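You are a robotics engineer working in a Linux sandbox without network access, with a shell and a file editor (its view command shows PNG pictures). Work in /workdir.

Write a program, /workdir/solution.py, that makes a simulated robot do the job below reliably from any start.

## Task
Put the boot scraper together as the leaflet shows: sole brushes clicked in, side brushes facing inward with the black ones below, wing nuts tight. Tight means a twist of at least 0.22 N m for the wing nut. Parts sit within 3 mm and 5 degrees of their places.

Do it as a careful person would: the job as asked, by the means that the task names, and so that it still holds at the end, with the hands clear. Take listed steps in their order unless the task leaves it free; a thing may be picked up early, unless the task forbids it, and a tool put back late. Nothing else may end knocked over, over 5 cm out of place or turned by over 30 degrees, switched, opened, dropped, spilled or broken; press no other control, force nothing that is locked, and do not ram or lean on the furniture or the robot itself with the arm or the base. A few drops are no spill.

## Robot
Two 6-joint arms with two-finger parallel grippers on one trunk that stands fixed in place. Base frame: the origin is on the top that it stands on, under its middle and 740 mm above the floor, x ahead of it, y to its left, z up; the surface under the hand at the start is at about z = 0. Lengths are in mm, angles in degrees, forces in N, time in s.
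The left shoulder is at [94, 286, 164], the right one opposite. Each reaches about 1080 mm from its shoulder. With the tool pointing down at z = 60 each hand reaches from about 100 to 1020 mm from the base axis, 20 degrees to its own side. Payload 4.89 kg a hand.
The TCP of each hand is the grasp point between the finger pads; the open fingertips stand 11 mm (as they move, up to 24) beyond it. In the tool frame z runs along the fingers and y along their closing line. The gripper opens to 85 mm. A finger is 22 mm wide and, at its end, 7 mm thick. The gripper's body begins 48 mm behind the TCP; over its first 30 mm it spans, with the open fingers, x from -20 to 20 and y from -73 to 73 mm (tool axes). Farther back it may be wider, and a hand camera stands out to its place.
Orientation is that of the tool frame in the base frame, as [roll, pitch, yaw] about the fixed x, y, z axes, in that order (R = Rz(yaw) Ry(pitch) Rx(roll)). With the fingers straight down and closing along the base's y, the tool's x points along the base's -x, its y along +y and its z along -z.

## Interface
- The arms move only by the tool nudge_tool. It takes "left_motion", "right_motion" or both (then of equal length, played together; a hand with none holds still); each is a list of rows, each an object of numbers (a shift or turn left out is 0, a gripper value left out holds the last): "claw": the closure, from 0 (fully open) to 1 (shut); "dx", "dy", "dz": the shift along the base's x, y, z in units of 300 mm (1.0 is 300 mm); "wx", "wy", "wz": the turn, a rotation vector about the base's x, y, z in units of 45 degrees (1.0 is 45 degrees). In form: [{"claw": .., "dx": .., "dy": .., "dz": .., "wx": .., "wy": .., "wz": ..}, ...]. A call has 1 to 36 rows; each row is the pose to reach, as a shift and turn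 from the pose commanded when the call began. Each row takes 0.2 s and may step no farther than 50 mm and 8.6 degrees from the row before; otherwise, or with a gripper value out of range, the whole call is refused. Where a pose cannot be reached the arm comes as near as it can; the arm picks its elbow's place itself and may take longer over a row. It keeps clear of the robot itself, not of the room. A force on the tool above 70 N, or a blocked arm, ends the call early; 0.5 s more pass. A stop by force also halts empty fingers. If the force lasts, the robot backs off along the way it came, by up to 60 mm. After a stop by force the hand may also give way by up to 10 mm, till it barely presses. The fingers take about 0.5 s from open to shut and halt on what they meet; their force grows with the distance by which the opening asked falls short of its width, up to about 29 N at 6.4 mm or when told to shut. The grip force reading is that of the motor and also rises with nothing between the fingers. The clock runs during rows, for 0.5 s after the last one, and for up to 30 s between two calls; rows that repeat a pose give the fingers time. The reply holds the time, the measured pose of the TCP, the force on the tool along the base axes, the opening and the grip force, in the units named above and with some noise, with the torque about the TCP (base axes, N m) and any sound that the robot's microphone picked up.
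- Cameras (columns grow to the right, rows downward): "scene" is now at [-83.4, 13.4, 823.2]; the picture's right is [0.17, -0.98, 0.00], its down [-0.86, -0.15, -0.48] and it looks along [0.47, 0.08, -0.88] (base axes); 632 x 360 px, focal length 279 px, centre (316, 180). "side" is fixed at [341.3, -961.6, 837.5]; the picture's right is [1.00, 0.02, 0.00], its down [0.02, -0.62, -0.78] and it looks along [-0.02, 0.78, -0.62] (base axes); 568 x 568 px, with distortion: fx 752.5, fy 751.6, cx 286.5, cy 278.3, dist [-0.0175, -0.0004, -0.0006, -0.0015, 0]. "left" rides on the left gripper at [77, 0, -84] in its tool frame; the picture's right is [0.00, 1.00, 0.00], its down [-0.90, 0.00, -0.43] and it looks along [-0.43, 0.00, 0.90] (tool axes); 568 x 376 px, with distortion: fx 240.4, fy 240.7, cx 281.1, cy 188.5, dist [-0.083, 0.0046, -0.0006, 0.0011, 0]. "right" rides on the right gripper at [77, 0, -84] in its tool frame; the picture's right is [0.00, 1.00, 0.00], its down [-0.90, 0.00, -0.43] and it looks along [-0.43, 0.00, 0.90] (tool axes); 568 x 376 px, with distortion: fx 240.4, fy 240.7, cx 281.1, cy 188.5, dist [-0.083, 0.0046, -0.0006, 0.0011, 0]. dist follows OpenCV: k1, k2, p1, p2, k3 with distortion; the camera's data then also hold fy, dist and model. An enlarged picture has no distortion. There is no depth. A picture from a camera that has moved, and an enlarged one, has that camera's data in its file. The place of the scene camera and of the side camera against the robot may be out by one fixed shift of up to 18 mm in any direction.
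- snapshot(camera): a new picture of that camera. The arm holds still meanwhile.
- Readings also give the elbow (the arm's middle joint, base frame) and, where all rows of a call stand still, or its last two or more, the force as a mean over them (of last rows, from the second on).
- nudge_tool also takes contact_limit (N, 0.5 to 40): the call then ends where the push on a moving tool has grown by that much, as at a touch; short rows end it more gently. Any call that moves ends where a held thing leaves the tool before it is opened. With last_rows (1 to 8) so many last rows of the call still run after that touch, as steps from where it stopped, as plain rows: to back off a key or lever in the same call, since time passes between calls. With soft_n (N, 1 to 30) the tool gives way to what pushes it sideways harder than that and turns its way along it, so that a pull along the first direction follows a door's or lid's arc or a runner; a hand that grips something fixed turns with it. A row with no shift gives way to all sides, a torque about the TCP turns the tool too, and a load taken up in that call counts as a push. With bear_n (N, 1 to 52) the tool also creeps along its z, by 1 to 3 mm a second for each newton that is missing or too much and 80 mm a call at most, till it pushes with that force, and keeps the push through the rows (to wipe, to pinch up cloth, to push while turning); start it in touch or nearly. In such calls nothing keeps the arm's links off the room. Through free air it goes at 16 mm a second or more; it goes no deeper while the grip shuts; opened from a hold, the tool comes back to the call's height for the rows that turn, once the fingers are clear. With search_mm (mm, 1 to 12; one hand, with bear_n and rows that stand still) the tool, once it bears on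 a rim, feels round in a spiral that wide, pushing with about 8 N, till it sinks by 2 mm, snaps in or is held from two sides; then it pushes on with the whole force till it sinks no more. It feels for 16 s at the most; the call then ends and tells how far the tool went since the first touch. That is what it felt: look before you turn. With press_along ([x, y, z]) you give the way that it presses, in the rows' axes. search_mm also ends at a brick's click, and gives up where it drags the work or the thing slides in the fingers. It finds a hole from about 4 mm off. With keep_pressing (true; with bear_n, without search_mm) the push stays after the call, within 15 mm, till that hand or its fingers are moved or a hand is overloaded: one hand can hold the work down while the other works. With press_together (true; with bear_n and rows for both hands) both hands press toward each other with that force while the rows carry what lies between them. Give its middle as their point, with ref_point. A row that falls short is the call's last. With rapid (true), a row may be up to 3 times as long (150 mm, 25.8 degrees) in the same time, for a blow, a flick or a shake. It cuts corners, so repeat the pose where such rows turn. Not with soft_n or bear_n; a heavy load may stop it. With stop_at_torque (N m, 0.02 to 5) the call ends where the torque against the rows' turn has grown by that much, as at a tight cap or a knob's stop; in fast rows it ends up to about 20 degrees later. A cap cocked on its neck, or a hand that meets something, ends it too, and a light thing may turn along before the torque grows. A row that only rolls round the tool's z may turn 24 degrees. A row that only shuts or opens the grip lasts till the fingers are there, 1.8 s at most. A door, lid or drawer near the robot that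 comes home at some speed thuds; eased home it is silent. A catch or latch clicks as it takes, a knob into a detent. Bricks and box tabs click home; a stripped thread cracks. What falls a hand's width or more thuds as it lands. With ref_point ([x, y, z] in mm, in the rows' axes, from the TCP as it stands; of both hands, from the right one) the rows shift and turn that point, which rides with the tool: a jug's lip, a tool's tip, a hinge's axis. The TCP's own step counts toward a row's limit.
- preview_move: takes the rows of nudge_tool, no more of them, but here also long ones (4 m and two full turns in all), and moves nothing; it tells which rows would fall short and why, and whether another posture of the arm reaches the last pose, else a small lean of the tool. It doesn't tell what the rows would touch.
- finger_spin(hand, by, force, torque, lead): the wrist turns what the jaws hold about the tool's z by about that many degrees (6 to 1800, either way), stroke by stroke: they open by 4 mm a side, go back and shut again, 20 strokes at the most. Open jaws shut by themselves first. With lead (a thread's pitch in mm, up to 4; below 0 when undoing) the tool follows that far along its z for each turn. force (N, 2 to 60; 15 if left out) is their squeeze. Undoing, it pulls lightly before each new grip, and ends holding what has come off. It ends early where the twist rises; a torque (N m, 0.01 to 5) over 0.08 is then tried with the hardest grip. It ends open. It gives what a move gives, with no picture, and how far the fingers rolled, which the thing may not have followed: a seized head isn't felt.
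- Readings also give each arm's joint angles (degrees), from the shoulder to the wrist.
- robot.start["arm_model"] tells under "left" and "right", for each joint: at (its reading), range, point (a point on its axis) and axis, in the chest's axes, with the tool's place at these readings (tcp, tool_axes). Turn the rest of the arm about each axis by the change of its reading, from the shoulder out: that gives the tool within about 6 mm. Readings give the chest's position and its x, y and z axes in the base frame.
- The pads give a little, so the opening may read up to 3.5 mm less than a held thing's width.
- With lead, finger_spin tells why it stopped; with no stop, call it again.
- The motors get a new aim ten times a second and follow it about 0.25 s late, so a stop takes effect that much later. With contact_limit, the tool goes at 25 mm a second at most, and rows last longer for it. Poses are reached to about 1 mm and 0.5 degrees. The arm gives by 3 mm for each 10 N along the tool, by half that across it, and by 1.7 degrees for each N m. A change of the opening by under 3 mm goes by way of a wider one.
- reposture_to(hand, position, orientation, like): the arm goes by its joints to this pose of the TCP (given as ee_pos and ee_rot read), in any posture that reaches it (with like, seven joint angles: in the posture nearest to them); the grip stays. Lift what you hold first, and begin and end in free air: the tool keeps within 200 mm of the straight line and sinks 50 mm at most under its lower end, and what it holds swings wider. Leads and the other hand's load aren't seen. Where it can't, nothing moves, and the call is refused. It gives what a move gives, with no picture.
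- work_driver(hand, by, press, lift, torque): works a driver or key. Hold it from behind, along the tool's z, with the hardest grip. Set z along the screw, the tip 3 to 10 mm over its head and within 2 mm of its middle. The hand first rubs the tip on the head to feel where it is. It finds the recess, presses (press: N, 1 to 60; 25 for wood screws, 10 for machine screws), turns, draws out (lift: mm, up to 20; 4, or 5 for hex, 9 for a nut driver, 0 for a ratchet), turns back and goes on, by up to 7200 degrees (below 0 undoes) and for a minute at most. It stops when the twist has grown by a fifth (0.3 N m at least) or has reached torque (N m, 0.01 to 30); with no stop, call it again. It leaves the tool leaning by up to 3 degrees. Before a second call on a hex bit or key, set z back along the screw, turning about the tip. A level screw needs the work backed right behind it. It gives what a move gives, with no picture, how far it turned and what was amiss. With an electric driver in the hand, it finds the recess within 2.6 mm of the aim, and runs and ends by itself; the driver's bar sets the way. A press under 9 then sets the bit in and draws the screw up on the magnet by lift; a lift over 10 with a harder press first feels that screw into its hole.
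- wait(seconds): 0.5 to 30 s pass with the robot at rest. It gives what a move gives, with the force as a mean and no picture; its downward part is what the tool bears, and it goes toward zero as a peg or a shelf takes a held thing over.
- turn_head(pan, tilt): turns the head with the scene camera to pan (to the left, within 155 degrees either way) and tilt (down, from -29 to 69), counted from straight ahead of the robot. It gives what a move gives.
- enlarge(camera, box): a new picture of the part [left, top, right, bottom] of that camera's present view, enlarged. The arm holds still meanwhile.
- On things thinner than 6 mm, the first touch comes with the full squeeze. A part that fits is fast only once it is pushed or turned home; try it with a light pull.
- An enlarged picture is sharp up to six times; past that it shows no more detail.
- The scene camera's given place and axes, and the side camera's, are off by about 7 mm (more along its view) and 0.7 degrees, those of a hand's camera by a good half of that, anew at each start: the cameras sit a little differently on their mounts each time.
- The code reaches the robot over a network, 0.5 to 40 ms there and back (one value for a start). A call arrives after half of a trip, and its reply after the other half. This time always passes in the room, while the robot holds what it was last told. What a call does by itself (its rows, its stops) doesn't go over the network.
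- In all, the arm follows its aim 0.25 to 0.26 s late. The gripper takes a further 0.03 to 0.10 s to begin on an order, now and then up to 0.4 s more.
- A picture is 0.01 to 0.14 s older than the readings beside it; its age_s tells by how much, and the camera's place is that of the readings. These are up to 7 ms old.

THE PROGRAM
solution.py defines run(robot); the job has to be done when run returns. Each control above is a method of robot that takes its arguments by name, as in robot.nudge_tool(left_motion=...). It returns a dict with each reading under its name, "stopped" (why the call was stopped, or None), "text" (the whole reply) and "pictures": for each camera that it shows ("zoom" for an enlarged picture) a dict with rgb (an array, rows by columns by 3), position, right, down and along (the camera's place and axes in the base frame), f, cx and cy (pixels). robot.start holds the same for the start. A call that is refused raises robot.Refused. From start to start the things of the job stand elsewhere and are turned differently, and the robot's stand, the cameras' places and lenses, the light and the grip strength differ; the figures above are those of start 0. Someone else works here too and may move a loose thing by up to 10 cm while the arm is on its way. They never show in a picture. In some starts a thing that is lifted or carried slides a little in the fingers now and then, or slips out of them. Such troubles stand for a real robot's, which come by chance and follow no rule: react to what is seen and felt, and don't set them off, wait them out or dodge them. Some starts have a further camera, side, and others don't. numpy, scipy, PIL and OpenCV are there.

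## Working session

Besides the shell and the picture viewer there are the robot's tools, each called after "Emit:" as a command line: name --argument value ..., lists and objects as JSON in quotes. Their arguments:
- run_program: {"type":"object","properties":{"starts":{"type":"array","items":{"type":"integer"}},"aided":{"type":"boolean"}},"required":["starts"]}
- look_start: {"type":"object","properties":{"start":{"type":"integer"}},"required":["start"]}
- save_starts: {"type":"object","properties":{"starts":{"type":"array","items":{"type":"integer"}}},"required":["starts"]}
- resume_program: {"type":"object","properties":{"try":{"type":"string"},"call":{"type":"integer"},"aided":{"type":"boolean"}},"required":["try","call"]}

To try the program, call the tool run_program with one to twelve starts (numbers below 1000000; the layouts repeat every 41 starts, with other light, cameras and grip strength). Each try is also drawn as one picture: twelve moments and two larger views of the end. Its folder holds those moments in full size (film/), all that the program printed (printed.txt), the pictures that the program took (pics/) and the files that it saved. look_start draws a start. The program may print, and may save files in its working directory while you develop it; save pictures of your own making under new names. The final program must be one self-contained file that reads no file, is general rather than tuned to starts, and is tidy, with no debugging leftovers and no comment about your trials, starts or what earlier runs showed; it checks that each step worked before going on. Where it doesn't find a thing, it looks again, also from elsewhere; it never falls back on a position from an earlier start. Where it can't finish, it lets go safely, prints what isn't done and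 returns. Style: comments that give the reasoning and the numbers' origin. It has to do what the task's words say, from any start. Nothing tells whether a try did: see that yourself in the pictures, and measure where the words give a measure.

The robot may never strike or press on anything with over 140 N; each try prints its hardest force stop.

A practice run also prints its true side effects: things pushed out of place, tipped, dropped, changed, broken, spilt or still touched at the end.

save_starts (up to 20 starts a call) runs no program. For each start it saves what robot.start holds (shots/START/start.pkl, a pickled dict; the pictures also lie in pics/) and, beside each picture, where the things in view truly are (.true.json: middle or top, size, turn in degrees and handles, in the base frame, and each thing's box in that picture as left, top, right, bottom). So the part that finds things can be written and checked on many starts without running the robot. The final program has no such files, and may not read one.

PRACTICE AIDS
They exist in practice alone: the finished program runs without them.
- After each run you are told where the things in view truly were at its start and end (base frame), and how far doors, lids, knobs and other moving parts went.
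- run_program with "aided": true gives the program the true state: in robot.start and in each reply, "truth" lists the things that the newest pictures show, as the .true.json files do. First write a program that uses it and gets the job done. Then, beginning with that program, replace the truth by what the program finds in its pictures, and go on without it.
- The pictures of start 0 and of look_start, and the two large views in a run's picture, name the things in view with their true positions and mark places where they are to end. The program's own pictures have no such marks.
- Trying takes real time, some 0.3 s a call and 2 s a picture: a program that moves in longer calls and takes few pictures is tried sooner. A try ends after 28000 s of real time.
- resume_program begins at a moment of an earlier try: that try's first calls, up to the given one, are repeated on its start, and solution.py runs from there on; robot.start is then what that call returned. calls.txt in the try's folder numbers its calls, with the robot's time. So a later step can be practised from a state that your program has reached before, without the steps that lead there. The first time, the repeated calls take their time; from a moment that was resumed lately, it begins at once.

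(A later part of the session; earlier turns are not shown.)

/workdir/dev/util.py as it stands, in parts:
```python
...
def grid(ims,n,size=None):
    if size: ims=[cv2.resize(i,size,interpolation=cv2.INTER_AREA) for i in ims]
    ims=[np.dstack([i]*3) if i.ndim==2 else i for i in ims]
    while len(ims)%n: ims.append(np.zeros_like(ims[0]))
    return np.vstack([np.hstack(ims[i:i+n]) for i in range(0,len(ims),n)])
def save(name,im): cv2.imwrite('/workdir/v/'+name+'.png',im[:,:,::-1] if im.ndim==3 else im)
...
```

```bash
cd /workdir/runs; for d in 01[5-9]_* 02*; do [ -f $d/log.txt ] || continue; awk -v d=$d '/DROP/{drop=$1} /PICK/{pick=$1" "$4" "$5" "$6" "$7" "$8} /slipped out|has slid|has turned/{ if ($1-drop>8 || !drop) {print d, $1, $5, $8,$9,$10,$11,$12,$13, "| pick", pick}}' $d/log.txt; done | cut -c1-170; ls -d 01[5-9]_* 02* | cut -c1-3 | uniq -c
```

```text
017_start0 261 line_up sleeve has slipped out of the | pick 251 right sleeve [418.1 -72.1] local
017_start0 293 line_up sleeve has slid in the fingers | pick 274 left sleeve [421.9 -70. ]
017_start0 318 line_up sleeve has slid in the fingers | pick 299 left sleeve [345.5 306.5] local
017_start0 347 fit sleeve has slipped out of the | pick 324 left sleeve [345.9 303.1] local
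017_start0 677 line_up sleeve has slid in the fingers | pick 659 right sleeve [419.4 28.8] local
017_start0 756 line_up sleeve has slid in the fingers | pick 740 right sleeve [419.9 29.6] local
017_start0 812 line_up sleeve has slid in the fingers | pick 791 right sleeve [420.2 28.9] local
017_start0 903 line_up sleeve has slid in the fingers | pick 881 right sleeve [419.4 28.7] local
017_start0 924 line_up sleeve has slid in the fingers | pick 909 right sleeve [419.9 29.9] local
018_start2 83 line_up sole brush has slid in the | pick 67 left sole brush [ 359.4
018_start2 114 line_up sole brush has slid in the | pick 89 left sole brush [146. 5.9]
018_start2 115 recover sole brush has slipped out of | pick 89 left sole brush [146. 5.9]
018_start4 116 pick_up sole brush has slipped out of | pick 108 left sole brush [194.7 5.3]
018_start5 162 line_up sole brush has slid in the | pick 147 left sole brush [170.7 180.9]
018_start5 184 line_up sole brush has slid in the | pick 168 left sole brush [169.9 181.3]
018_start5 207 line_up sole brush has slid in the | pick 190 left sole brush [170.3 181.2]
018_start5 227 line_up sole brush has slid in the | pick 213 left sole brush [169.1 181.
018_start5 249 line_up sole brush has slid in the | pick 233 left sole brush [170.5 181.4]
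018_start5 270 line_up sole brush has slid in the | pick 255 left sole brush [169.8 181.1]
018_start6 166 line_up sole brush has slid in the | pick 152 right sole brush [145.5 -18.5]
018_start6 374 line_up black side brush has slid in | pick 357 right black side brush [
018_start6 457 line_up yellow side brush has slid in | pick 436 right yellow side brush [
018_start6 671 line_up wing nut has slid in the | pick 659 right wing nut [416. 362.5]
019_start11 165 line_up scraper bar has slid in the | pick 139 left scraper bar [438.2 198.9]
019_start11 318 pick_up black side brush has slipped out | pick 310 right black side brush [
019_start2 370 line_up black side brush has slid in | pick 353 left black side brush [145.
019_start2 394 line_up black side brush has slid in | pick 377 left black side brush [145.2
020_start11 141 pick_up sole brush has slipped out of | pick 130 left sole brush [264.5 505.7]
020_start13 94 line_up sole brush has slid in the | pick 73 left sole brush [ 252.7
020_start13 181 line_up scraper bar has slid in the | pick 165 right scraper bar [469.6 80.4]
020_start13 387 line_up black side brush has slid in | pick 370 left black side brush [275.5
020_start13 687 pick_up wing nut has slipped out of | pick 673 left wing nut [649.1 353.9]
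020_start15 258 pick_up black side brush has slipped out | pick 249 left black side brush [
020_start15 344 line_up yellow side brush has slid in | pick 327 right yellow side brush [289.
020_start16 129 line_up sole brush has slid in the | pick 112 left sole brush [120. -94.]
020_start16 152 line_up sole brush has slid in the | pick 135 left sole brush [120. -94.]
020_start16 174 line_up sole brush has slid in the | pick 158 left sole brush [120. -94.]
020_start2 117 line_up sole brush has slipped out of | pick 99 left sole brush [145. 6.]
020_start9 373 line_up black side brush has slid in | pick 354 left black side brush [
020_start9 493 put_down yellow side brush has slipped out | pick 482 left yellow side brush [241.5
020_start9 587 line_up yellow side brush has slid in | pick 568 right yellow side brush [195.
021_start7 146 pick_up sole brush has slipped out of | pick 139 right sole brush [ 249.7
021_start7 146 sole slipped out of the fingers  | pick 139 right sole brush [ 249.7
022_start0 293 slide_in scraper bar has turned in the | pick 264 right scraper (387 281 z0
022_start0 322 locate_base scraper bar has slipped out of | pick 306 right scraper (389 281 z0
022_start0 574 line_up black side brush has slid in | pick 551 right black si (273 362
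022_start0 791 pick_up wing nut has slipped out of | pick 780 left wing nut (547 -215
022_start0 808 pick_up wing nut has slipped out of | pick 798 right *L.wing n (529 -245
022_start11 362 line_up black side brush has slid in | pick 341 right black si (288 -138
022_start11 652 line_up yellow side brush has slid in | pick 633 left yellow s (326 437
022_start11 1057 put_down wing nut has slipped out of | pick 1044 left wing nut (358 -278
022_start2 192 pick_up sole brush has slipped out of | pick 176 right sole bru (248 439
022_start2 259 pick_up scraper bar has slipped out of | pick 243 right scraper (483 15 z0
022_start2 1015 put_down wing nut has slipped out of | pick 1000 right wing nut (340 486
022_start6 103 locate_base sole brush has slipped out of | pick 89 right sole bru (145 56
022_start9 406 pick_up sleeve has slipped out of the | pick 393 left sleeve (440 98 z0
022_start9 590 locate_base yellow side brush has slipped out | pick 574 left yellow s (220 -67
023_start41 217 line_up scraper bar has slid in the | pick 200 right scraper (418 241 z0
023_start41 585 pick_up black side brush has slipped out | pick 573 right black si (270 360
023_start41 853 pick_up wing nut has slipped out of | pick 840 left wing nut (424 405
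023_start41 926 locate_base wing nut has slipped out of | pick 916 left wing nut (269 -75
023_start41 1071 pick_up wing nut has slipped out of | pick 1063 left *wing nut (335 186
023_start42 197 pick_up sole brush has slipped out of | pick 186 left sole bru (445 181
023_start42 296 pick_up sole brush has slipped out of | pick 287 left *L.sole b (298 -181
023_start42 319 pick_up sole brush has slipped out of | pick 312 left *L.sole b (339 -181
023_start44 80 put_down black side brush has slipped out | pick 65 left black si (275 554
023_start44 318 fit scraper bar has slipped out of | pick 303 right scraper (145 106 z0
023_start46 83 pick_up sole brush has slipped out of | pick 74 left sole bru (290 -80
023_start47 174 locate_base sole brush has slipped out of | pick 163 left sole bru (445 6
023_start47 421 put_down sole brush has slipped out of | pick 407 left *sole bru (228 40
023_start47 486 line_up sole brush has slipped out of | pick 469 right sole bru (121 104
023_start47 936 pick_up black side brush has slipped out | pick 923 left black si (287 256
023_start48 817 pick_up black side brush has slipped out | pick 805 left black si (173 167
023_start48 1301 pick_up wing nut has slipped out of | pick 1293 left *wing nut (334 -0
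      1 016
      1 017
      8 018
     10 019
     12 020
      4 021
     10 022
     12 023
```

```bash
cd /workdir/dev; cat > t33.py <<'EOF'
from util import *; import sys
run=sys.argv[1]; a,b=int(sys.argv[2]),int(sys.argv[3])
F=[f for f in sorted(glob.glob(f'/workdir/runs/{run}/pics/*.png'),key=lambda f:int(os.path.basename(f).split('_')[0])) if a<=int(os.path.basename(f).split('_')[0])<=b and (len(sys.argv)>5 or 'zoom' in f)][:9]
ims=[]
for f in F:
    im=cv2.imread(f)[:,:,::-1].copy(); h,w=im.shape[:2]; s=min(568/w,400/h); im=cv2.resize(im,None,fx=s,fy=s,interpolation=cv2.INTER_AREA)
    c=np.zeros((400,568,3),np.uint8); c[:im.shape[0],:im.shape[1]]=im[:400,:568]; cv2.putText(c,os.path.basename(f)[:-4],(5,20),0,.7,(255,255,0),2); ims.append(c)
save('a',grid(ims,int(sys.argv[4])))
EOF
python3 t33.py 023_start52 1220 1234 3
```

```text
(no output)
```

View /workdir/v/a.png

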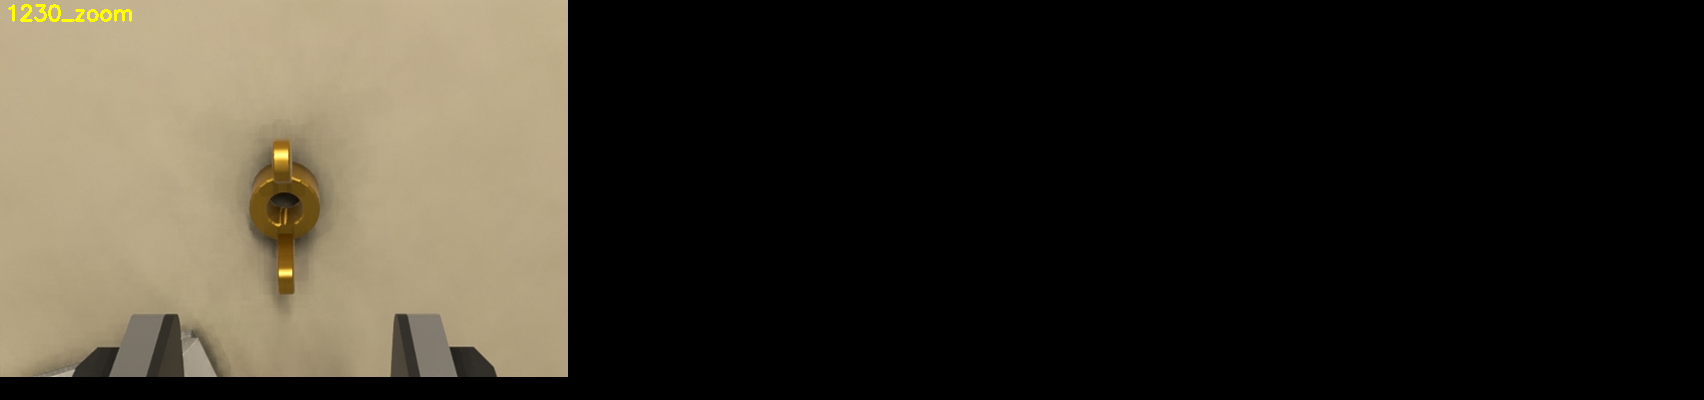

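```bash
cd /workdir/runs/023_start52; ls pics | grep png | sort -n | awk -F_ '$1>1190' | tr '\n' ' ' | cut -c1-1200; echo; awk '$1>=1195 && $1<=1236' all.txt | cut -c1-170 | head -50; tail -n 1 all.txt
```

```text
1192_zoom.png 1194_zoom.png 1196_zoom.png 1198_zoom.png 1201_zoom.png 1208_zoom.png 1211_zoom.png 1212_zoom.png 1213_zoom.png 1214_zoom.png 1217_zoom.png 1230_zoom.png 1237_zoom.png 1244_zoom.png 1246_zoom.png 1248_zoom.png 1250_zoom.png 1252_zoom.png 1254_zoom.png 1256_zoom.png 1258_zoom.png 1262_zoom.png 1268_zoom.png 1271_zoom.png 1272_zoom.png 1276_zoom.png 1288_zoom.png 1292_zoom.png 1294_zoom.png 1297_zoom.png 1300_zoom.png 1302_zoom.png 1304_zoom.png 1306_zoom.png 1308_zoom.png 1310_zoom.png 1312_zoom.png 1314_zoom.png 1316_zoom.png 1318_zoom.png 1320_zoom.png 1322_zoom.png 1324_zoom.png 1327_zoom.png 1329_zoom.png 1331_zoom.png 1333_zoom.png 1335_zoom.png 1337_zoom.png 1339_zoom.png 1341_zoom.png 1343_zoom.png 1345_zoom.png 1347_zoom.png 1349_zoom.png 1351_zoom.png 1353_zoom.png 1355_zoom.png 1357_zoom.png 1359_zoom.png 1361_zoom.png 1363_zoom.png 1365_zoom.png 1367_zoom.png 1369_zoom.png 1371_zoom.png 1373_zoom.png 1383_zoom.png 1386_zoom.png 1388_zoom.png 1390_zoom.png 1392_zoom.png 1394_zoom.png 1396_zoom.png 1398_zoom.png 1400_zoom.png 1402_zoom.png 1404_zoom.png 1406_zoom.png 1408_zoom.png 1410_zoom.png 1412_zoom.png 1414_zoom.png 1416_zoom.png 1418_zoom.png 1420_zoom.

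   1195 2187.5 l r13 {'contact_limit': 7.0} [410.4, 300.9, 96.9] [179.8, -0.1, -64.7] F [-0.3, 0.6, -0.1] M [-0.01, -0.02, 0.01] w 34.1  
1196  2188   inspect [ 1.4 -0.4] 2.88 true-est [-0.5 -0.3] dz -0.5 yaw 0.8 tilt 0
   1197 2190.5 l r9 {'contact_limit': 7.0} [412.3, 300.6, 51.1] [180.0, 0.0, -61.7] F [0.3, -0.2, 0.7] M [-0.02, -0.01, 0.01] w 34.1  
   1198 2192.6 l r7 {'contact_limit': 7.0} [412.9, 300.0, 26.8] [180.0, 0.0, -61.7] F [-0.5, 0.5, 0.0] M [0.0, -0.02, 0.01] w 34.1  
   1199 2193.3 l r1  [412.9, 300.0, 26.8] [180.0, 0.0, -61.7] F [-0.1, -0.7, -0.6] M [-0.02, 0.01, 0.0] w 34.1  
   1200 2194.0 l r1  [413.5, 300.4, 26.6] [180.0, 0.0, -61.7] F [-0.4, -0.3, -0.2] M [0.03, -0.01, 0.03] w 34.1  
   1201 2194.9 l r1  [413.5, 300.4, 26.5] [180.0, 0.0, -61.7] F [0.1, -0.1, -0.6] M [0.0, 0.03, 0.01] w 17.1  
1202  2195   in hand [-0.17 -0.12  0.44] w 17.10 true-est [-0.5 -0.3] dz -0.5 yaw 0.7 tilt 0
   1203 2198.7 l r14  [413.4, 300.6, 179.0] [179.6, 0.0, -61.7] F [1.0, 1.2, 0.3] M [-0.02, 0.0, 0.01] w 17.1  
   1204 2200.7 l r3  [313.7, 223.8, 177.4] [179.8, -0.3, -60.7] F [0.1, -0.2, -0.1] M [0.03, 0.02, 0.0] w 17.1  
1206  2201   base [-1.8 -0.2] -0.12 true-est [ 2.6 -0.7] dz -0.3 yaw 0.8 tilt 0
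   1207 2201.9 l r1  [338.0, 223.9, 177.4] [179.7, -0.2, -60.7] F [-0.2, 0.8, -0.7] M [-0.02, -0.01, 0.01] w 17.1  
   1208 2204.7 l r9 {'contact_limit': 7.0} [337.3, 224.5, 135.2] [179.7, -0.3, -60.7] F [0.5, 0.0, -0.4] M [0.0, -0.03, 0.0] w 17.1  
   1209 2205.4 l r1  [338.7, 225.8, 136.5] [179.8, 0.2, -60.7] F [-0.6, 0.6, 0.6] M [-0.02, 0.0, -0.03] w 17.1  
1210  2205   in hand [-0.25  0.29  0.39] w 17.10 true-est [-0.6  0.1] dz -0.5 yaw 0.7 tilt 0
   1211 2206.9 l r4 {'contact_limit': 7.0} [337.7, 225.2, 129.0] [179.8, 0.2, -60.7] F [0.2, -1.0, 0.4] M [0.02, -0.01, 0.04] w 17.1  
   1212 2207.7 l r1  [337.7, 225.1, 130.0] [179.7, -0.3, -60.7] F [-0.1, -0.2, 0.2] M [0.02, 0.02, -0.01] w 17.1  
   1213 2208.4 l r1  [338.4, 225.4, 129.9] [-179.7, 0.1, -60.7] F [-0.1, 0.1, 0.2] M [0.0, 0.01, -0.03] w 17.1  
   1214 2210.9 l r10 {'bear_n': 2.5} [338.6, 225.0, 126.4] [-179.7, 0.1, -60.7] F [-1.7, 0.6, 3.3] M [-0.01, -0.01, 0.0] w 17.1  
   1215 2216.2 l r24 {'bear_n': 3, 'stop_at_torque': 0.3} [338.7, 224.5, 125.6] [179.4, 0.3, 121.7] F [5.8, 3.0, 0.5] M [0.1, -0.15, 0.04] w 17.1  
   1216 2217.6 l r10 {'contact_limit': 2.5} [338.6, 224.5, 125.6] [179.1, 0.4, 121.7] F [3.1, 1.8, -1.1] M [0.01, -0.01, 0.01] w 17.1 stopped in row 4 (left hand): the fo
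1216  2218   start nut True 99.10
   1217 2218.9 l r1  [338.6, 224.5, 125.6] [179.1, 0.4, 121.7] F [0.9, -1.2, -0.8] M [-0.01, 0.05, -0.03] w 49.4  
   1218 2219.6 l r1  [338.6, 224.5, 125.6] [179.1, 0.4, 121.7] F [0.3, -0.2, -0.6] M [0.0, 0.02, 0.03] w 49.4  
   1219 2222.2 l r10  [336.1, 225.0, 181.1] [179.1, 0.4, 121.7] F [1.3, 0.9, -0.1] M [0.03, 0.01, 0.0] w 49.4  
1219  2222 FITTED wing nut (np.float64(-95.0), np.float64(65.0))
1219  2222 PICK left wing nut (304 300 z0 y73) 0.96 local [ 0.   0.  27.3  0.   0.   0. ] open 34 cost 4.72
   1220 2226.7 l r17  [301.5, 299.9, 180.3] [179.8, -0.1, -106.2] F [0.2, -0.4, 1.4] M [-0.01, -0.06, 0.03] w 33.9  
   1221 2231.2 l r13 {'contact_limit': 7.0} [302.1, 300.0, 97.8] [179.8, 0.0, -106.4] F [0.2, 0.3, -0.3] M [-0.03, -0.04, 0.01] w 33.9  
1222  2231 TROUBLE in inspect : the wing nut is not where it was
   1223 2232.3 l r1  [301.8, 299.8, 97.8] [179.8, 0.0, -106.4] F [0.4, -0.6, 0.7] M [-0.03, 0.05, -0.01] w 41.8  
   1224 2235.0 l r11  [302.4, 299.7, 181.1] [179.9, 0.0, -106.4] F [0.2, -0.7, 0.4] M [0.02, 0.0, -0.03] w 41.8  
1224  2235 search wing nut [303.6 300.3]
   1225 2236.3 l r3  [316.0, 353.8, 272.6] [-179.6, -13.2, -99.8] F [1.1, 0.0, 0.2] M [-0.01, -0.01, -0.02] w 41.8  
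   1227 2238.8 l r5  [432.2, 341.5, 234.4] [154.2, -24.4, -114.0] F [0.2, -0.4, 0.4] M [-0.01, 0.0, 0.02] w 41.8  
   1229 2241.5 l r4  [302.1, 332.2, 270.9] [-178.9, -23.1, -130.0] F [0.6, 0.7, 0.2] M [0.01, -0.01, -0.03] w 41.8  
   1230 2244.2 l r11  [282.3, 407.9, 250.4] [-156.0, -13.0, -142.3] F [0.1, -0.1, -0.3] M [0.0, -0.03, 0.03] w 41.8  
   1232 2247.2 l r4  [397.1, 296.2, 270.4] [-170.5, -3.4, -130.1] F [-0.8, -0.1, -0.3] M [0.01, -0.03, 0.0] w 41.8  
   1233 2248.3 l r3  [279.4, 262.6, 273.4] [-179.4, 11.2, -119.7] F [0.3, -0.4, 0.9] M [0.05, 0.01, 0.0] w 41.8  
1234  2248   round [303.6 300.3] 120 ['*wing nut (341 192 z77 y3) 0.74 true-est [-0.3 33.2] dz 21.5 yaw -60.3 tilt 0', '*wing nut (303 299 z0 y74) 0.70 true-est [ 0.7 -0.
1234  2248   known ['wing nut (357 -277 z0 y77) 1.00', 'wing nut (508 515 z0 y82) 0.98', '*wing nut (341 192 z77 y3) 0.74']
1234  2248 CLOSE *wing nut (341 192 z77 y3) 0.74
   1235 2257.8 l r4  [366.6, 239.7, 196.9] [180.0, -13.2, -119.7] F [-0.1, -0.1, -0.1] M [0.01, 0.0, 0.0] w 41.8  
1394  2607   round [374.6  79.1] 45 ['*wing nut (348 65 z76 y149) 0.64 true-est [  90.3 -132.7] dz 22.6 yaw -26.2 tilt 0']
```

```bash
cd /workdir/dev; python3 t33.py 023_start52 1200 1250 3
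```

```text
(no output)
```

View /workdir/v/a.png

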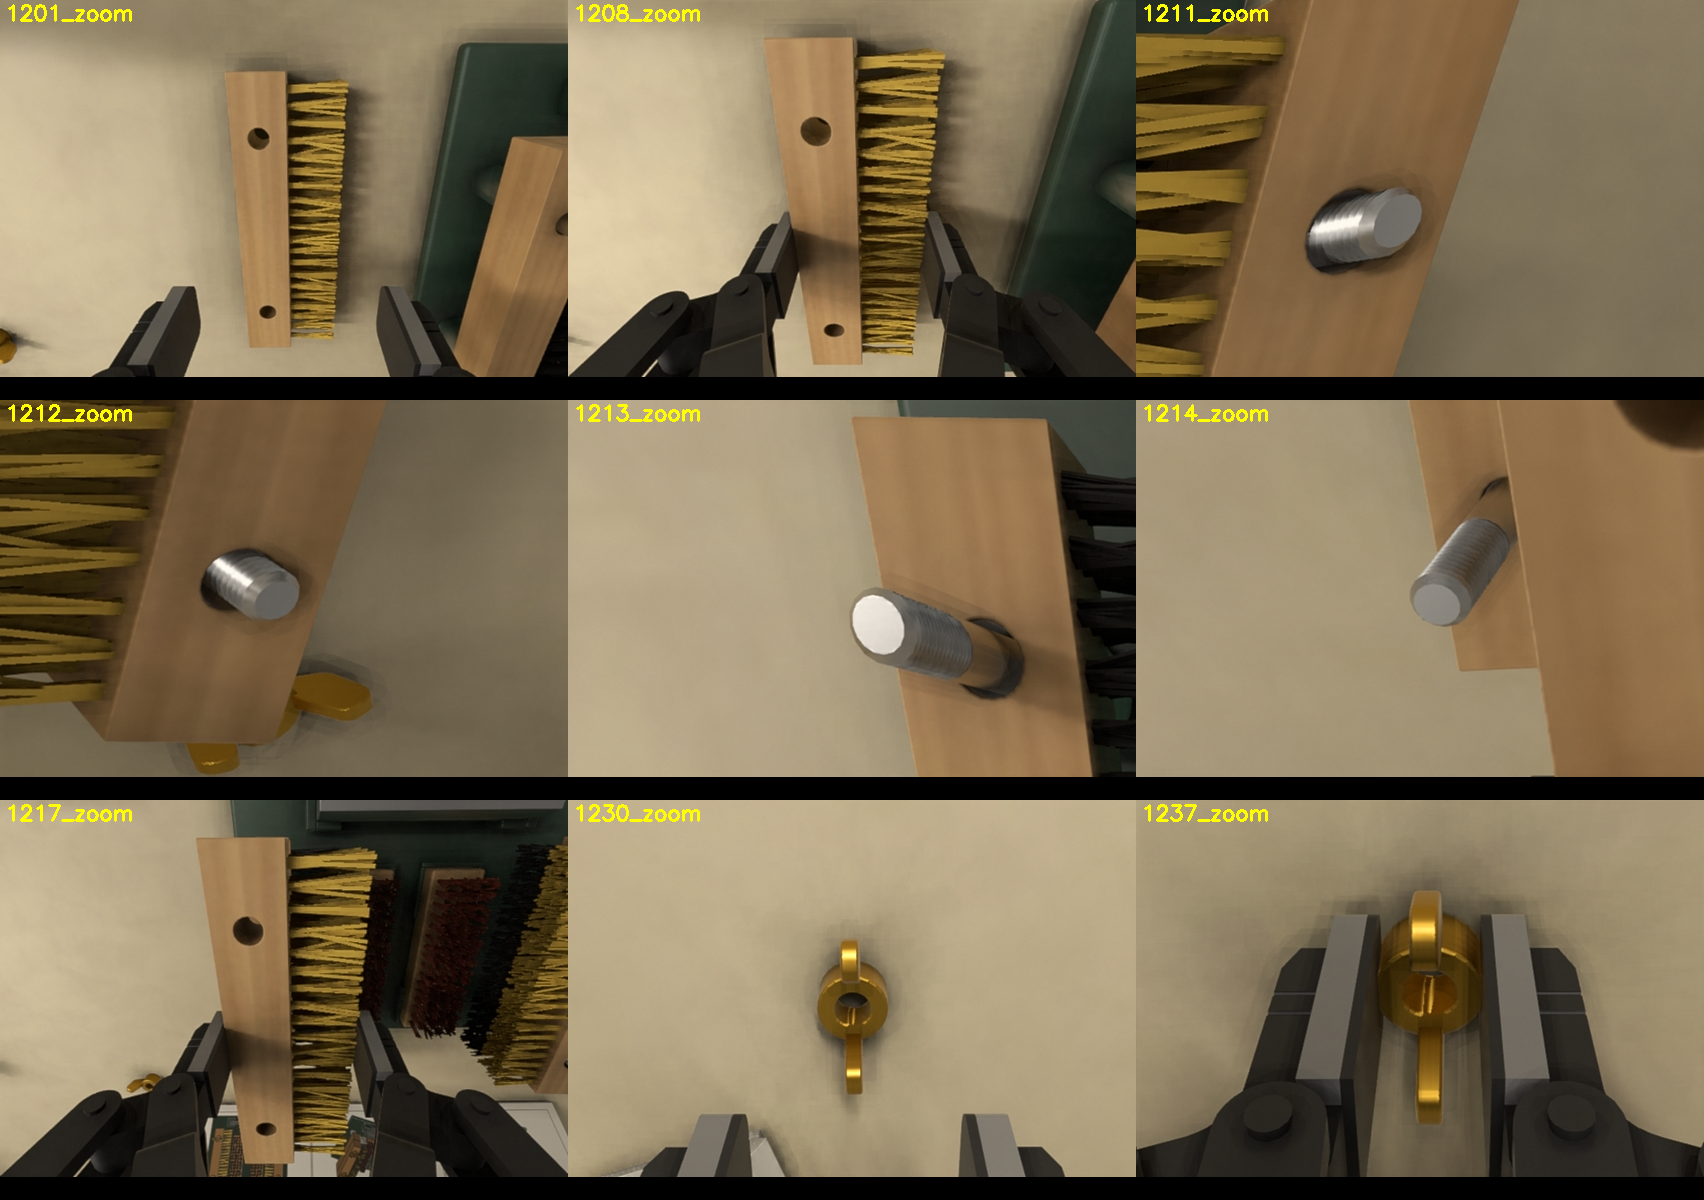

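```bash
cd /workdir/dev; python3 t33.py 023_start52 1288 1302 3
```

```text
(no output)
```

View /workdir/v/a.png

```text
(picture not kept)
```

```bash
cd /workdir/runs/023_start47; ls pics | grep zoom.png | sort -n | awk -F_ '$1>980 && $1<1075' | tr '\n' ' '; cd /workdir/dev; python3 t33.py 023_start47 1030 1050 3
```

```text
989_zoom.png 997_zoom.png 1003_zoom.png 1005_zoom.png 1007_zoom.png 1011_zoom.png 1013_zoom.png 1015_zoom.png 1017_zoom.png 1021_zoom.png 1025_zoom.png 1030_zoom.png 1039_zoom.png 1041_zoom.png 1043_zoom.png 1045_zoom.png 1047_zoom.png 1049_zoom.png 1052_zoom.png 1054_zoom.png 1058_zoom.png 1061_zoom.png 1064_zoom.png 1068_zoom.png 1072_zoom.png 
```

View /workdir/v/a.png

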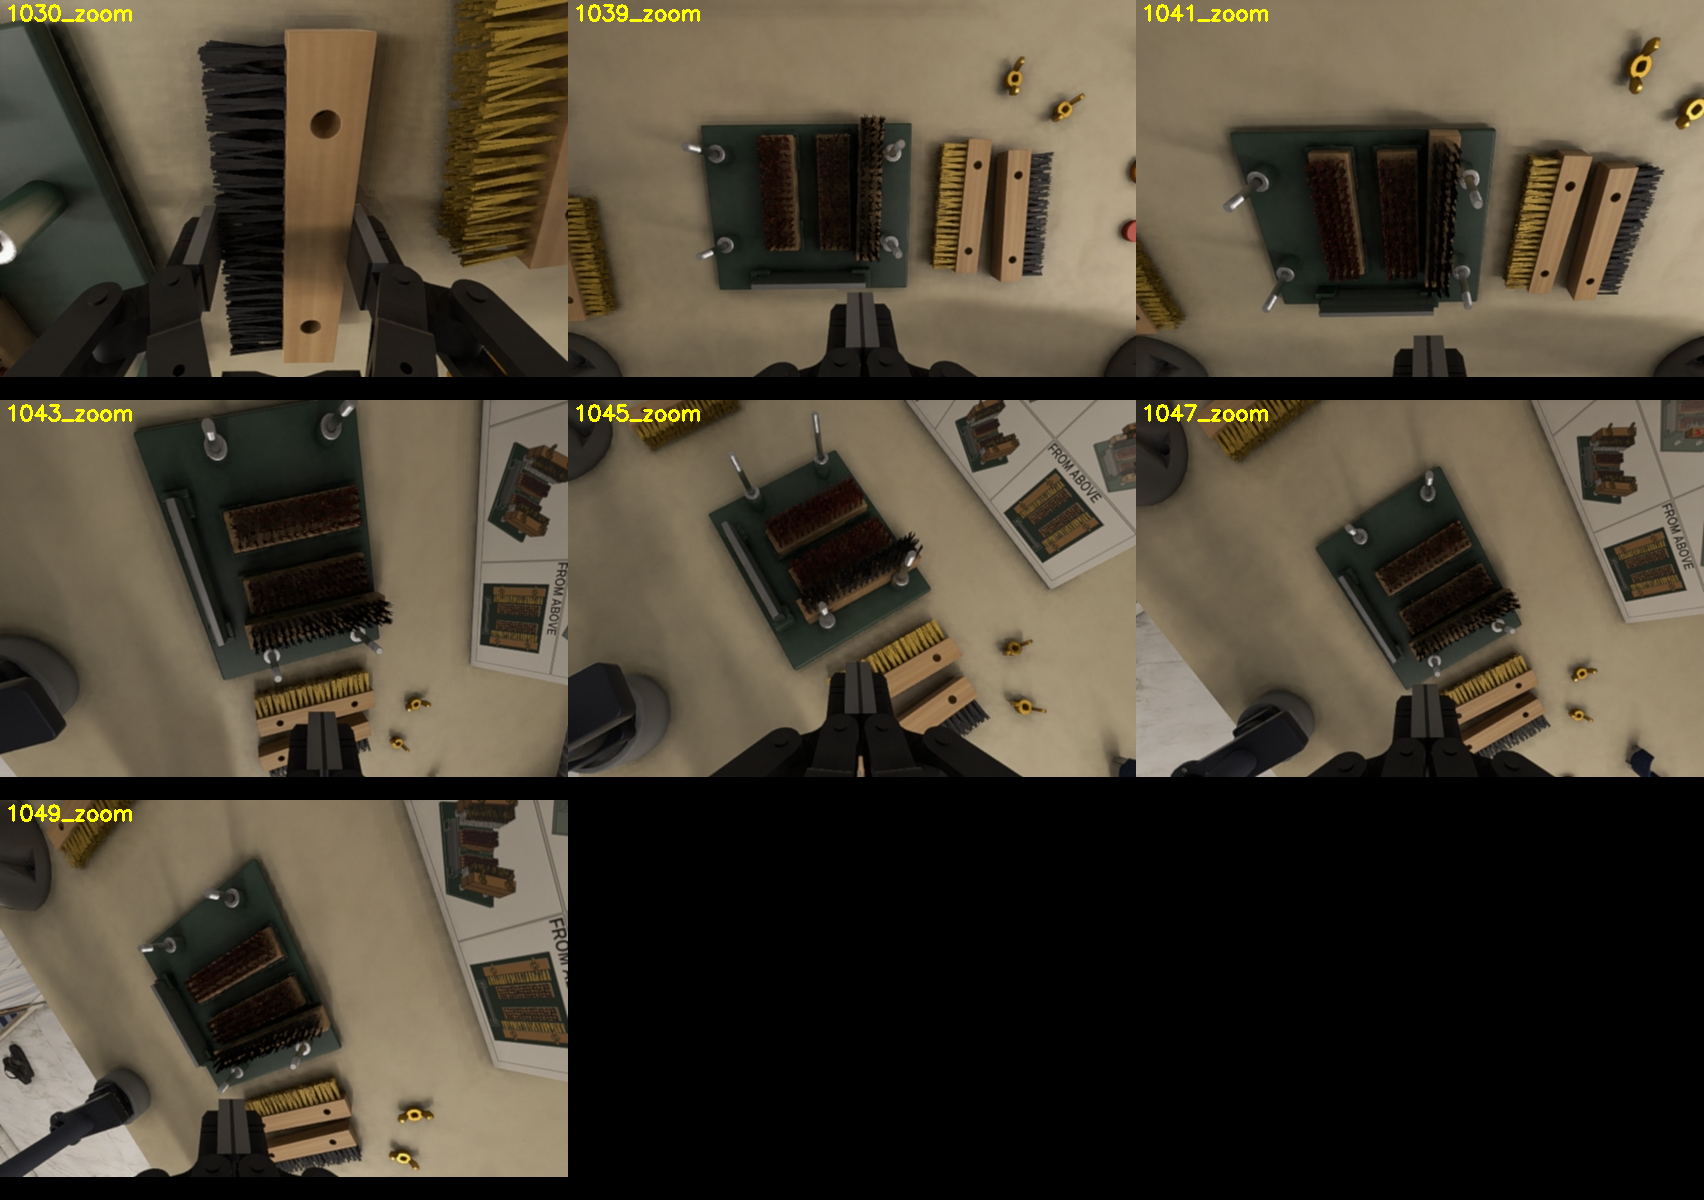

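```bash
cd /workdir/runs; grep -A28 "PICK left scraper" 023_start45/all.txt | grep -E "^   " | cut -c1-150 | sed -n '5,14p'; for s in 44 45 46 53; do echo $s $(ls 023_start$s/pics | grep zoom.png | sort -n | awk -F_ '$1>225 && $1<375 {print $1}' | tr '\n' ' '); done; cd ../dev; python3 t33.py 023_start53 288 304 3
```

```text
   212 344.0 l r9 {'contact_limit': 7.0} [467.7, 173.6, 38.0] [179.8, 0.2, -77.4] F [0.9, 0.3, -0.3] M [0.0, 0.0, 0.01] w 30.7  
   213 344.7 l r1  [468.4, 174.9, 40.8] [179.8, 0.1, -77.4] F [-0.8, -0.8, 1.8] M [0.01, -0.04, 0.03] w 30.7  
   214 345.4 l r1  [466.7, 176.2, 42.1] [-179.6, -0.3, -77.4] F [0.3, 0.0, 0.7] M [0.01, 0.0, -0.02] w 30.7  
   215 346.2 l r1  [467.5, 176.6, 42.1] [179.8, 0.2, -77.4] F [0.2, -0.4, 0.5] M [-0.01, -0.01, 0.02] w 30.7  
   216 346.9 l r1  [468.0, 175.5, 42.0] [179.8, 0.2, -77.4] F [0.3, -0.1, 0.4] M [0.01, -0.02, 0.03] w 30.7  
   217 347.9 l r1  [466.8, 175.4, 42.1] [179.9, -0.3, -77.4] F [0.0, 0.5, -0.4] M [0.03, 0.0, -0.02] w 12.0  
   219 351.3 l r13  [468.4, 173.5, 177.3] [179.9, -0.3, -77.4] F [0.9, -0.1, -1.4] M [-0.03, -0.02, 0.01] w 12.0  
   220 352.8 l r5  [468.8, 175.2, 176.6] [145.1, -0.2, -77.4] F [0.5, -0.9, -1.7] M [0.01, -0.05, 0.0] w 12.0  
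   221 354.1 l r3  [468.8, 174.8, 176.5] [145.0, -0.2, -77.4] F [0.1, -0.2, 0.0] M [0.04, 0.0, -0.02] w 20.3  ['heard: thud']
   222 355.5 l r3  [468.8, 174.8, 176.5] [144.9, -0.2, -77.4] F [0.5, 0.1, -0.1] M [-0.03, 0.0, -0.01] w 0.0  
44 230 238 239 240 242 254 270 277 278 279 280 284 294 296 298 300 302 304 307 309 311 312 325 336 349 356 362 364 367 369 372 374
45 226 229 242 252 260 262 265 267 269 271 274 277 280 284 286 288 290 292 294 296 298 301 303 305 307 309 313 316 318 320 322 324 326 328 330 333 335 337 339 341 345 348 351 354 358 361 365 367 369 371 373
46 226 243 244 245 246 252 267 290 298 299 300 301 305 316 324 331 333 335 337 340 342 344 346 349 352 356 358 360 362 364 366 368 370 373
53 235 236 238 239 244 257 268 275 277 281 283 285 287 289 292 311 313 315 317 319 321 323 325 328 330 332 335 338 342 345 348 352 355 358 361 363 365 367 369 371 373
```

View /workdir/v/a.png

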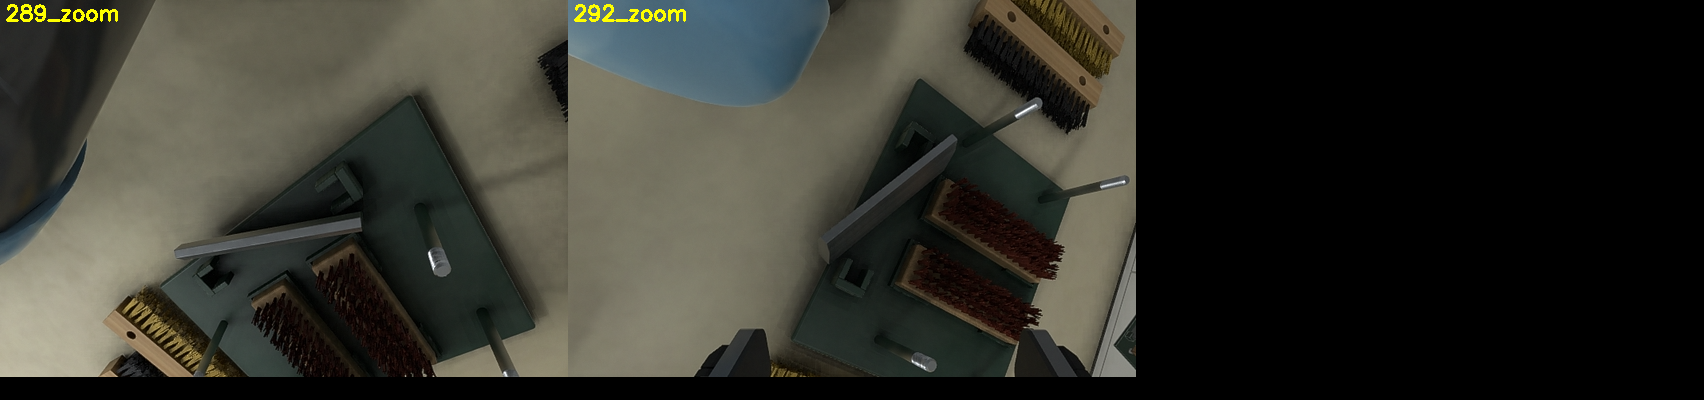

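```bash
cd /workdir/dev; cat > t34.py <<'EOF'
from util import *; import sys
ims=[]
for spec in sys.argv[2:]:
    run,ns=spec.split(':')
    for n in ns.split(','):
        f=glob.glob(f'/workdir/runs/{run}/pics/{int(n):03d}_*.png')[0]
        im=cv2.imread(f)[:,:,::-1].copy(); h,w=im.shape[:2]; s=min(568/w,376/h); im=cv2.resize(im,None,fx=s,fy=s,interpolation=cv2.INTER_AREA)
        c=np.zeros((376,568,3),np.uint8); c[:im.shape[0],:im.shape[1]]=im[:376,:568]; cv2.putText(c,run[-2:]+' '+os.path.basename(f)[:-4],(5,20),0,.7,(255,255,0),2); ims.append(c)
save('a',grid(ims,int(sys.argv[1])))
EOF
python3 t34.py 3 023_start53:311,313,315 023_start45:260,262,265 023_start44:362,364,367; awk '$1>=256 && $1<=271' ../runs/023_start53/all.txt | cut -c1-170
```

```text
 256   395   round [223.8 269.8] 45 ['*scraper  (222 268 z11 y65) 0.57 true-est [ 3.1 -4.8] dz 1.8 yaw -1.2 tilt 20']
 256   395 PICK left *scraper  (222 268 z11 y65) 0.57 local [ 0.   0.  57.4  0.   0.   0. ] open 30 cost 60.18
   257 405.3 r r15  [306.1, -315.8, 620.6] [179.7, 0.3, 179.9] F [-0.6, -0.7, -0.4] M [0.03, 0.0, 0.0] w 85.2  
   258 408.9 l r11  [225.2, 261.6, 173.6] [-178.8, 0.1, -115.1] F [0.2, 0.3, 0.1] M [0.02, 0.03, 0.0] w 30.1  
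   259 412.5 l r11 {'contact_limit': 7.0} [222.2, 261.7, 109.7] [-178.8, 0.1, -115.1] F [-0.6, 0.1, 0.2] M [0.03, 0.01, 0.0] w 30.1  
   260 413.2 l r1  [223.1, 266.5, 111.9] [-179.2, -0.2, -114.6] F [-0.3, 0.2, -0.8] M [-0.02, -0.01, 0.06] w 30.1  
   261 413.9 l r1  [222.8, 267.2, 114.2] [-179.9, 0.0, -114.6] F [-0.3, -0.6, -1.1] M [-0.03, 0.02, 0.01] w 30.1  
   262 417.2 l r10 {'contact_limit': 4} [222.4, 260.8, 63.4] [-178.4, -0.1, -115.0] F [0.3, 0.9, -0.1] M [0.01, 0.03, 0.02] w 30.1  
   263 418.1 l r1  [222.3, 260.8, 63.6] [-178.4, -0.1, -115.1] F [0.5, -0.2, 1.8] M [0.02, -0.02, 0.01] w 12.3  
   264 419.4 l r4 {'contact_limit': 12} [222.3, 262.1, 71.6] [-178.4, -0.2, -115.0] F [0.5, -0.2, -2.0] M [-0.03, -0.01, 0.02] w 12.3  
   265 422.6 l r12  [222.4, 262.1, 175.2] [-178.4, -0.2, -115.0] F [0.8, -0.2, -1.6] M [-0.02, 0.01, 0.01] w 12.3  
   266 425.2 l r6  [472.2, 242.8, 174.6] [-178.5, 0.0, -89.9] F [-0.5, -0.8, -1.4] M [-0.01, 0.01, -0.01] w 12.3  
   267 430.8 l r16 {'contact_limit': 4} [470.6, 243.2, 61.8] [-178.5, 0.0, -90.0] F [0.1, 0.2, -1.7] M [-0.05, 0.01, 0.01] w 12.3  
   268 433.2 l r36 {'contact_limit': 3} [470.1, 242.9, 50.8] [-178.5, 0.0, -90.0] F [-0.2, -1.0, 0.7] M [-0.03, -0.02, 0.03] w 12.3 stopped in row 9 (left hand): the forc
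   269 434.1 l r1  [470.1, 242.9, 50.7] [-178.5, 0.0, -90.0] F [-0.8, 1.0, -1.0] M [-0.08, 0.0, 0.0] w 20.3  
   270 436.0 l r7  [468.9, 242.8, 71.3] [-178.5, 0.0, -90.0] F [0.0, 0.1, -0.1] M [0.02, 0.0, 0.0] w 20.3  
   271 439.2 l r13  [469.2, 243.1, 180.0] [-178.5, 0.0, -90.0] F [-0.2, -0.5, 0.2] M [0.01, 0.03, -0.01] w 20.3  
 271   439 PUT *scraper  (470 256 z0 y90) 1.00
 271   439 CLOSE *scraper  (470 256 z0 y90) 1.00
```

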